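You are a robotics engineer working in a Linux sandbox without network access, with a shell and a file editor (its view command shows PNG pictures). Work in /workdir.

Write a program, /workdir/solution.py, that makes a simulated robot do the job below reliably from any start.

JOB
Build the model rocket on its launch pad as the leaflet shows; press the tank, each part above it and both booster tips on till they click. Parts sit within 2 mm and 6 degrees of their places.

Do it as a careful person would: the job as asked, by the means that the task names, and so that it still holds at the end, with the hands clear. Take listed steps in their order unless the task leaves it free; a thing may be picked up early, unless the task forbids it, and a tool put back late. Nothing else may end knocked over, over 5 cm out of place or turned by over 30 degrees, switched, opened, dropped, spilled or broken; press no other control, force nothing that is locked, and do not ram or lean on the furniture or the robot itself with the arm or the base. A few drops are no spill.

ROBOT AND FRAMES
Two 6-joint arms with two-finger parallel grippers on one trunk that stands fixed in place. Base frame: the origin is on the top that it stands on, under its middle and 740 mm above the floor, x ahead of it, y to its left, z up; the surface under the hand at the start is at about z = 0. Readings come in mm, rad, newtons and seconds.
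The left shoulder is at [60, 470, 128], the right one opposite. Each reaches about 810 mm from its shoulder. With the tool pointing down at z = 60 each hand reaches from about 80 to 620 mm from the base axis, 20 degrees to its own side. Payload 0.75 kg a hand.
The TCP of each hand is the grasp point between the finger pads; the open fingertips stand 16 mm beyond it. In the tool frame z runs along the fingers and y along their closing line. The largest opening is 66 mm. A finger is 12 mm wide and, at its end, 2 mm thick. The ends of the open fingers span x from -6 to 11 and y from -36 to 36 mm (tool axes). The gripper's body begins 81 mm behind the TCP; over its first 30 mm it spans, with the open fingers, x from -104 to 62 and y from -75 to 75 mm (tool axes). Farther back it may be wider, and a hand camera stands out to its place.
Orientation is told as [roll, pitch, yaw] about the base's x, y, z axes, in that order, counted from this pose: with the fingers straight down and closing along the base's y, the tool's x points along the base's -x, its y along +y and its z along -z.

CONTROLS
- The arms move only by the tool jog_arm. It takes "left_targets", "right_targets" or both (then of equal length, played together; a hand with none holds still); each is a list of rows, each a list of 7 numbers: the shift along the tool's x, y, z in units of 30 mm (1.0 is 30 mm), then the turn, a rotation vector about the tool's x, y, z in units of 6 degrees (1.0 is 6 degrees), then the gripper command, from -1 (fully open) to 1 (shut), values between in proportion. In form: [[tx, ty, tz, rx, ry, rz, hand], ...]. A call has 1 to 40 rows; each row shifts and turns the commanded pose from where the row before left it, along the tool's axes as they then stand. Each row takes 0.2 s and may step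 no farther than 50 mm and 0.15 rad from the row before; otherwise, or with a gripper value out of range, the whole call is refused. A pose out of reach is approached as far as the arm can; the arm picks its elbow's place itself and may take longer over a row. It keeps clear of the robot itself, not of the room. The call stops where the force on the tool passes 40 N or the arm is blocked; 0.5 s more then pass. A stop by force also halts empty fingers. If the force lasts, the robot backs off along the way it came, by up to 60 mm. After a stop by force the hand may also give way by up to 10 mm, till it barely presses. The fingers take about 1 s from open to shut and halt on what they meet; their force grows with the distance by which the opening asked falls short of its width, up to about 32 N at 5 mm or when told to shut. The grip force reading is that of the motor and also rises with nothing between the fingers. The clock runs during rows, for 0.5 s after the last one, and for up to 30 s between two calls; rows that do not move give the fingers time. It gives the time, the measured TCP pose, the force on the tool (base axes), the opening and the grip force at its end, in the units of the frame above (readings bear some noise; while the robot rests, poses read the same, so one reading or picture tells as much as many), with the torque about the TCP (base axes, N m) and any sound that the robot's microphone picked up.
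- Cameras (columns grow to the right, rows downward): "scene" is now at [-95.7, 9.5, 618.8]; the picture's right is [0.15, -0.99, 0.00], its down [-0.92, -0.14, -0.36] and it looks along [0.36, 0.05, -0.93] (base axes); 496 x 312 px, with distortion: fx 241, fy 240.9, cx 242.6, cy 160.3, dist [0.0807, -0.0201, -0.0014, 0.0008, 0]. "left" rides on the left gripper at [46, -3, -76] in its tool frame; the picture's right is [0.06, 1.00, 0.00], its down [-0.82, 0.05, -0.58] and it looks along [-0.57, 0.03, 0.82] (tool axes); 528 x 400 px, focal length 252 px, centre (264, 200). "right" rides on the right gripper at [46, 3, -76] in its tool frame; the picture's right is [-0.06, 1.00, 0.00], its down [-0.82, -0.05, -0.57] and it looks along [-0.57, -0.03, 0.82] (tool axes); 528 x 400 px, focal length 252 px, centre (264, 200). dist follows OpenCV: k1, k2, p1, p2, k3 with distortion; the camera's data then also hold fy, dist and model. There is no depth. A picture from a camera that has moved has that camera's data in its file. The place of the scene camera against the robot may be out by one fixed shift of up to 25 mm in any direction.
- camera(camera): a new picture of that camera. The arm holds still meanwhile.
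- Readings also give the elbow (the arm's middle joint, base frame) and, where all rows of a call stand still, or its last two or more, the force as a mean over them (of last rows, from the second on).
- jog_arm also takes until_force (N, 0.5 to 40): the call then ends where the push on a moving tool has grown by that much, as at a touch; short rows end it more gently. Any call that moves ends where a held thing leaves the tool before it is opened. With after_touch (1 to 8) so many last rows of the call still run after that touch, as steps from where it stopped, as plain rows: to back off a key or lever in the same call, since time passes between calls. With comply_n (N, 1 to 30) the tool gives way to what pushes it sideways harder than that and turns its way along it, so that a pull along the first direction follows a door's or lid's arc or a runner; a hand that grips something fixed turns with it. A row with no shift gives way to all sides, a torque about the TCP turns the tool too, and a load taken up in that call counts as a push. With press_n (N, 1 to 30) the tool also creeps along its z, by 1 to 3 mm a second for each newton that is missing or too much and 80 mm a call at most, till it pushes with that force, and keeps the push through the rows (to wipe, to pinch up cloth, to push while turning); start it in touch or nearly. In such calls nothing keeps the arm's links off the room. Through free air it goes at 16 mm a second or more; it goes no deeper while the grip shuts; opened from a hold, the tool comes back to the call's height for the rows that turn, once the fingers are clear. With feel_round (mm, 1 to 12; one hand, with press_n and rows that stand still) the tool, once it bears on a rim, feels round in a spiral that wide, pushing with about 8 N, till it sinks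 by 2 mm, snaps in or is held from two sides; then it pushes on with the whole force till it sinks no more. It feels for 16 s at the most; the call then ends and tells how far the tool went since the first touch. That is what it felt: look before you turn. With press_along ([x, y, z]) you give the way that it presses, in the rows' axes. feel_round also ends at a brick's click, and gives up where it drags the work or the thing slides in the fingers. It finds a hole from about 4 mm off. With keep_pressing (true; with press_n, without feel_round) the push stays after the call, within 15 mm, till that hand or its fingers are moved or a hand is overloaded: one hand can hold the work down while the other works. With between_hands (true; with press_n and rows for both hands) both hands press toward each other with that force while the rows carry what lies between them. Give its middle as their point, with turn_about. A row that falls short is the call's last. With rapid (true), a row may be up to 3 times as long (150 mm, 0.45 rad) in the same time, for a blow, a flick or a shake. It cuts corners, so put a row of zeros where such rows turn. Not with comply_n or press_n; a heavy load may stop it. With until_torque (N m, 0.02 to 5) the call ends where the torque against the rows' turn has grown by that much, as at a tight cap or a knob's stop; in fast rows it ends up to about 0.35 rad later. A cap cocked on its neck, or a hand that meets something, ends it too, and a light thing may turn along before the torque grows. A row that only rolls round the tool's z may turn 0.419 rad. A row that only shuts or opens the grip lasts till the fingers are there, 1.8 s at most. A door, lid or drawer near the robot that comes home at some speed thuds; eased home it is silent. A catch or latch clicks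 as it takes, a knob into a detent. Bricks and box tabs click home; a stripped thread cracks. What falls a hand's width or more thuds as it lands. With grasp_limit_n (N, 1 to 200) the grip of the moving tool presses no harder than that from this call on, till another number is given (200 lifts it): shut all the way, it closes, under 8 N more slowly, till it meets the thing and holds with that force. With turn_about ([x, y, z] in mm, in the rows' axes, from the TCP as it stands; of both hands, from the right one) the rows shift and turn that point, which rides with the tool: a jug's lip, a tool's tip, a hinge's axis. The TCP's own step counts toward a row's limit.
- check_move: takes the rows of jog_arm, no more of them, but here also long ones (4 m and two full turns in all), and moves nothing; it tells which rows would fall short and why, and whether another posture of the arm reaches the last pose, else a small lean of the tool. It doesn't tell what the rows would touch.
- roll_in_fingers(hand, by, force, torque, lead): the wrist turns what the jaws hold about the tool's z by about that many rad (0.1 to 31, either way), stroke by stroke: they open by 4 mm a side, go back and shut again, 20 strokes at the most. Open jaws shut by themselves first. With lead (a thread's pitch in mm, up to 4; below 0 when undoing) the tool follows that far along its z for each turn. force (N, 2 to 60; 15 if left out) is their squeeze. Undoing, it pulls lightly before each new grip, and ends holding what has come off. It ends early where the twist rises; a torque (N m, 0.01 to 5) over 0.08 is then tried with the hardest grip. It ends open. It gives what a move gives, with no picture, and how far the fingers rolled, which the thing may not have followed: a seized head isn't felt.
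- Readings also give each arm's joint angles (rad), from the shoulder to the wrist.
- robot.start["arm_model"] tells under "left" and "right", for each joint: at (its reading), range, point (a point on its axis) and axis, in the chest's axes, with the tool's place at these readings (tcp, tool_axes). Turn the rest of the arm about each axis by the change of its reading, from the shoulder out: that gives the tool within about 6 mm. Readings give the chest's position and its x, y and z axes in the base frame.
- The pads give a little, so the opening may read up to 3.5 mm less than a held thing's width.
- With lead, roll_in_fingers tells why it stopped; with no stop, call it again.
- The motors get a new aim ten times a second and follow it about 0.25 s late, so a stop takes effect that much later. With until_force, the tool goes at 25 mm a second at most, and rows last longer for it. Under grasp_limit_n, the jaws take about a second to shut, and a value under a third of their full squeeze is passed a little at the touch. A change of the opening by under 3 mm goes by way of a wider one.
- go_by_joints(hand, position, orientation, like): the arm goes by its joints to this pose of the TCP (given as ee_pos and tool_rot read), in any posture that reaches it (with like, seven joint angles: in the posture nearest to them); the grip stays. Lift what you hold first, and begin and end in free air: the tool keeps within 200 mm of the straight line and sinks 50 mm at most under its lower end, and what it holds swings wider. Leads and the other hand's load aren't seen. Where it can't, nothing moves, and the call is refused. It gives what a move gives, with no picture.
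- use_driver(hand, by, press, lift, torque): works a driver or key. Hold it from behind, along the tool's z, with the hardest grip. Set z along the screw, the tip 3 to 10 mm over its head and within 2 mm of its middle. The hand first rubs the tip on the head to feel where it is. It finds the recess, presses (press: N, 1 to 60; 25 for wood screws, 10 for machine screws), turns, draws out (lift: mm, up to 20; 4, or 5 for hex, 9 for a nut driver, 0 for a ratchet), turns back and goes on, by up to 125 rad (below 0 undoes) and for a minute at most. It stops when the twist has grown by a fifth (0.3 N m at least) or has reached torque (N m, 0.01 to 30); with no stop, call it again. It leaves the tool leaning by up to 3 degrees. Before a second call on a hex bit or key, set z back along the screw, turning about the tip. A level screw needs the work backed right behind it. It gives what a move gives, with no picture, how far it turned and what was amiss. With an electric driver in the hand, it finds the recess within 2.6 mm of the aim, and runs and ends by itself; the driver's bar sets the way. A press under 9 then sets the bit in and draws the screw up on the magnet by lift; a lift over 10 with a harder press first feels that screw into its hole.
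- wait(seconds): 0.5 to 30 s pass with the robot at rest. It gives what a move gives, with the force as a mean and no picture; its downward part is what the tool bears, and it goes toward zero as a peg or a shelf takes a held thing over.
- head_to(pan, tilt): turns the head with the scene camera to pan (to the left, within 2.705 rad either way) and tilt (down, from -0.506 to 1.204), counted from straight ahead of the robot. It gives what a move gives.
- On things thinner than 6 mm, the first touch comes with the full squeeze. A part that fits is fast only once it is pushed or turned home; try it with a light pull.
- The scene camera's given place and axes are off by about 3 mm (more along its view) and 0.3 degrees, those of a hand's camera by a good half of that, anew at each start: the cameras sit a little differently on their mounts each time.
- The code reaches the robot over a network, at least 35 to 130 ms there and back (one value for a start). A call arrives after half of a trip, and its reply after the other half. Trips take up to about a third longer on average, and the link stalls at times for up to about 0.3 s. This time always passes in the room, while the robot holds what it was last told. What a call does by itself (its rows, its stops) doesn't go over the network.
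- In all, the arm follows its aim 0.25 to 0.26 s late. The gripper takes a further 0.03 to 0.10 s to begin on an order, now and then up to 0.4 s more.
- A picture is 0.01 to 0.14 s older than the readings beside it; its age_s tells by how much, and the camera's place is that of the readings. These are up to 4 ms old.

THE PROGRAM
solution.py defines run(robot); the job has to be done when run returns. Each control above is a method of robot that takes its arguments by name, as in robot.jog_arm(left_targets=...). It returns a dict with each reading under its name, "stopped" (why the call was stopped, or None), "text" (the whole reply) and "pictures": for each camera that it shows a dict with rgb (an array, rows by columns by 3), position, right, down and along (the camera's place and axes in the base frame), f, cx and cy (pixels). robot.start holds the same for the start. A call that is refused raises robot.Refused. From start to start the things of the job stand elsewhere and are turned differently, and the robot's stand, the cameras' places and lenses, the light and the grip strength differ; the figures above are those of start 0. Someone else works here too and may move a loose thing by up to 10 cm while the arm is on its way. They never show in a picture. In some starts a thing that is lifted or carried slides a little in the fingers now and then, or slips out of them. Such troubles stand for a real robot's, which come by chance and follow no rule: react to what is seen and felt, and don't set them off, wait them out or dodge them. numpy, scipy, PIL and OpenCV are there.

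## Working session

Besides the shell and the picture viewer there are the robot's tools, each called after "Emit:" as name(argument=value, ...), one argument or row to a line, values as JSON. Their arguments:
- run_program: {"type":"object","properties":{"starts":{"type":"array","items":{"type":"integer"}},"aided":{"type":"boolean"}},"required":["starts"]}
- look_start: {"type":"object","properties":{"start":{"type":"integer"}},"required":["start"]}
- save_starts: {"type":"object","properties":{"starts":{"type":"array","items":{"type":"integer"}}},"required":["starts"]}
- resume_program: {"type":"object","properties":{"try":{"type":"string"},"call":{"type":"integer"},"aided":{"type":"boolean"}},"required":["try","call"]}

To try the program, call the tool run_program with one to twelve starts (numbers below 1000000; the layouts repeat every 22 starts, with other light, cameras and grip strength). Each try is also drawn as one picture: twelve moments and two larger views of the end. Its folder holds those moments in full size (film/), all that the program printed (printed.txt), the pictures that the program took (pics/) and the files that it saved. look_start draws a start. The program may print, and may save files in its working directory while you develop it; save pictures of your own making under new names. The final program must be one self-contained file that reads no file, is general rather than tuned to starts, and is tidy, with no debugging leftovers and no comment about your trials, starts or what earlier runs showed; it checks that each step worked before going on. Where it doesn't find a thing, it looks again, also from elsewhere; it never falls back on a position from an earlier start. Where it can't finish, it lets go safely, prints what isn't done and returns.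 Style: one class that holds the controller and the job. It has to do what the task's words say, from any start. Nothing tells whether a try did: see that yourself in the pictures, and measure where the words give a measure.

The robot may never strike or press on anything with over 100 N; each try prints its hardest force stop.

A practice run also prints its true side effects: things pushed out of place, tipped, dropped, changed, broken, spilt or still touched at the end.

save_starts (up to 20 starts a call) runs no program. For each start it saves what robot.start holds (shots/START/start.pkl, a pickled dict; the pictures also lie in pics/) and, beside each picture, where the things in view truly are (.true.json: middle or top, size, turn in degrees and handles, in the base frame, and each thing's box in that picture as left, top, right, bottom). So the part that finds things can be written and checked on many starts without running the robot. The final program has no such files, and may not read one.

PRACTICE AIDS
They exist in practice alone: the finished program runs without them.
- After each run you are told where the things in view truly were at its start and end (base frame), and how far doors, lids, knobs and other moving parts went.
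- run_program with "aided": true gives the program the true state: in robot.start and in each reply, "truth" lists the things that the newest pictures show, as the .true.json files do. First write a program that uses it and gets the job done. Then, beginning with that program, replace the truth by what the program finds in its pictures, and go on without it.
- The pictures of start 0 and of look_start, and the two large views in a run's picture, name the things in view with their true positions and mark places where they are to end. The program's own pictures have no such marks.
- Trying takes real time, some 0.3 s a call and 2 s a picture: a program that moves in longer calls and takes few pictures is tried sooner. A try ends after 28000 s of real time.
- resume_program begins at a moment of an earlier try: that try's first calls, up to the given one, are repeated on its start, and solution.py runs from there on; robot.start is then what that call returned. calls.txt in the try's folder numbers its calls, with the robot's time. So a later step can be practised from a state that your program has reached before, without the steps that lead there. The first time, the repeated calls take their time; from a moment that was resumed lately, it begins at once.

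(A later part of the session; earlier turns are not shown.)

View /workdir/runs/043_start396479/film.png

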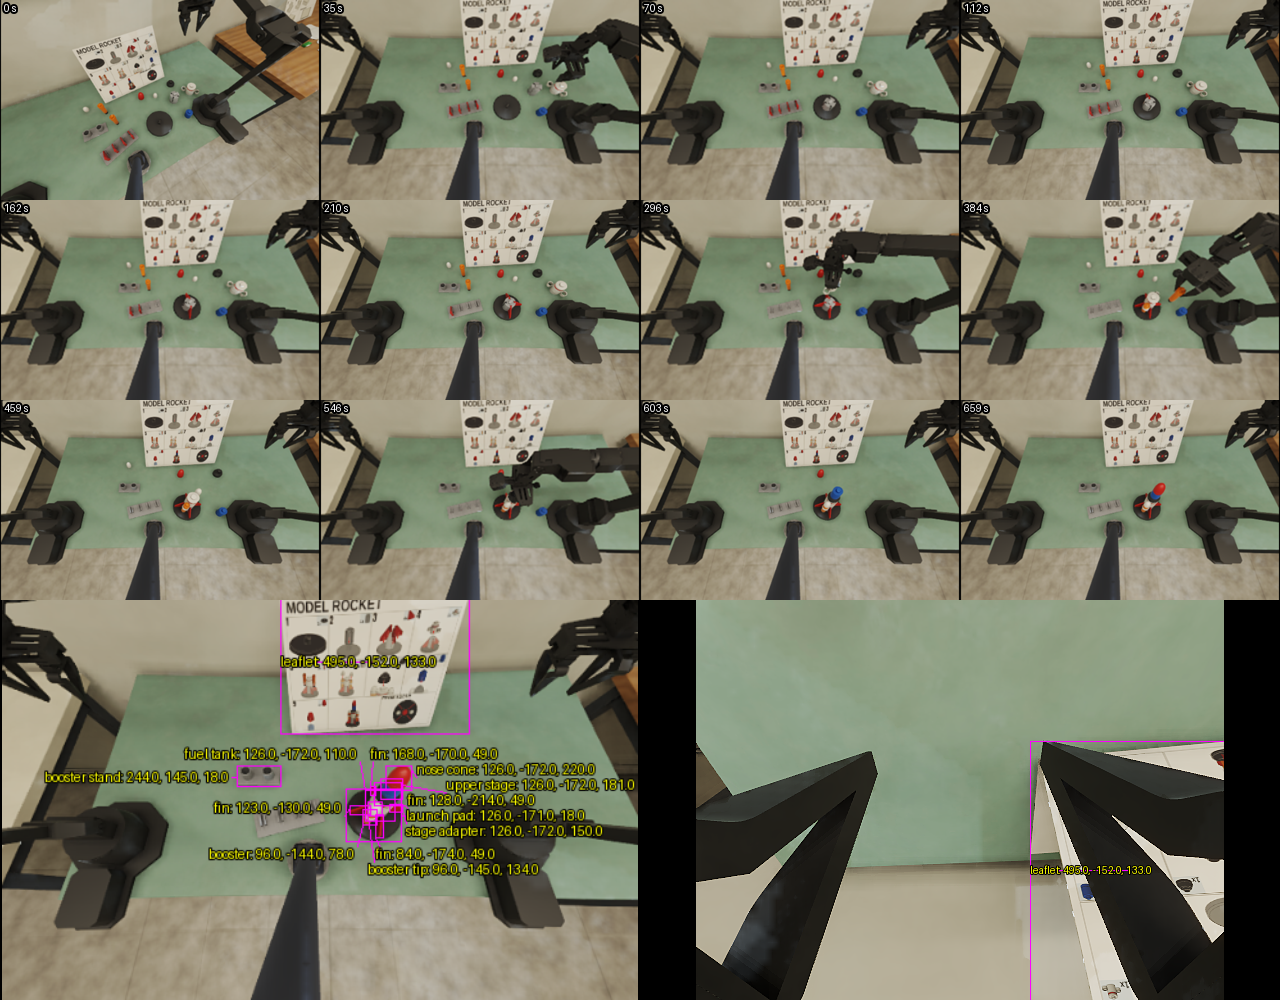

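View /workdir/runs/043_start163774/film.png

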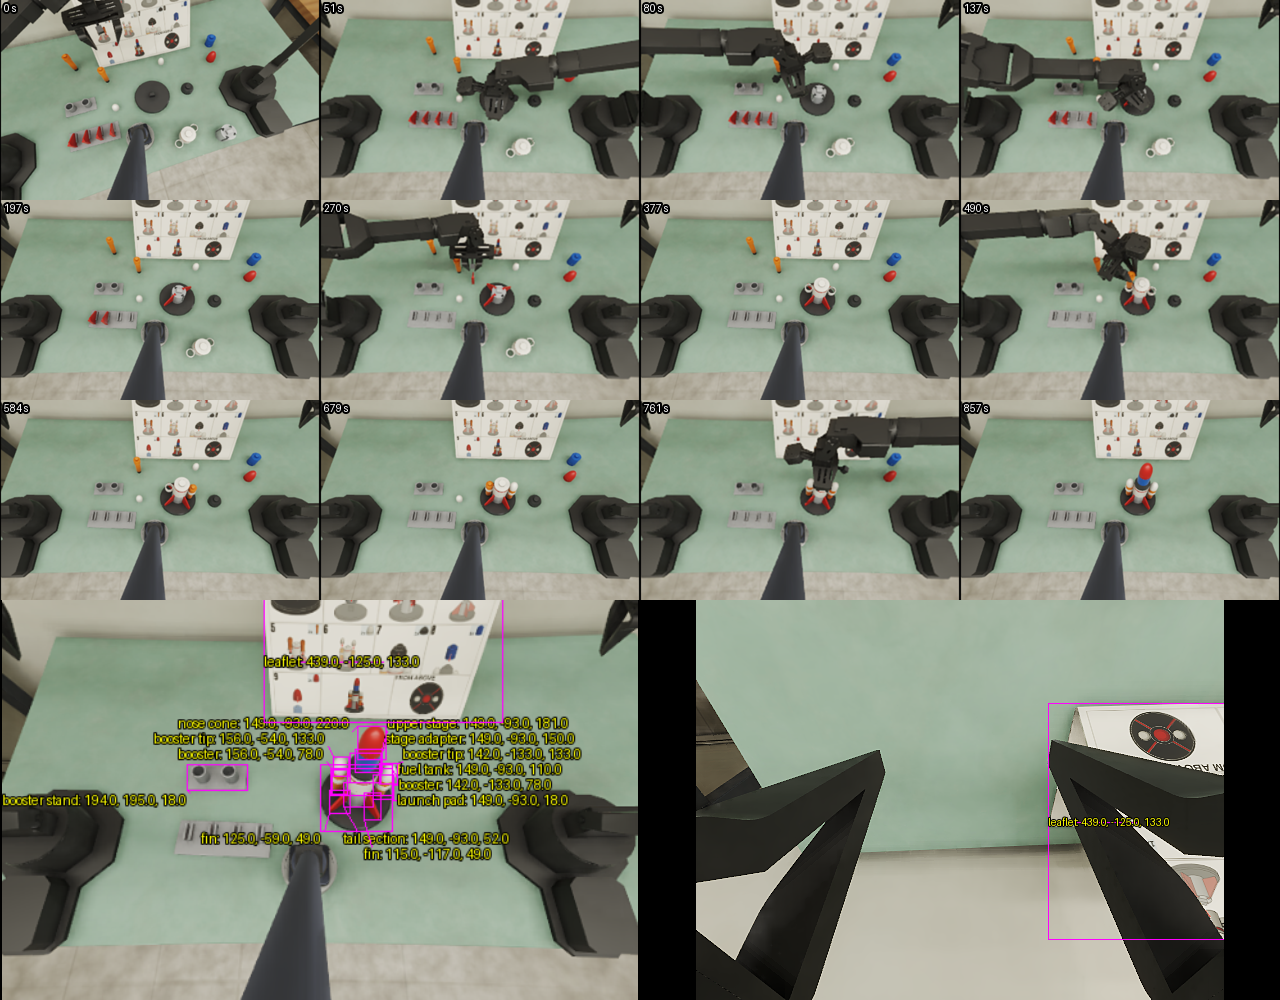

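```bash
cd /workdir; for d in runs/043*; do echo "== $d"; cmp $d/solution.py solution.py; cat $d/printed.txt | head -10; done
```

```text
== runs/043_start130531
The rocket is built.
== runs/043_start163774
Setback: the fin needs another grip to reach its seat.
Setback: the booster does not go on.
The rocket is built.
== runs/043_start197023
The rocket is built.
== runs/043_start230270
The rocket is built.
== runs/043_start263513
Setback: the adapter is not where it was.
The rocket is built.
== runs/043_start296756
The rocket is built.
== runs/043_start30800
The rocket is built.
== runs/043_start329999
The rocket is built.
== runs/043_start363223
The rocket is built.
== runs/043_start396479
Setback: the nose is not where it was.
The rocket is built.
== runs/043_start64044
The rocket is built.
== runs/043_start97288
The rocket is built.
```

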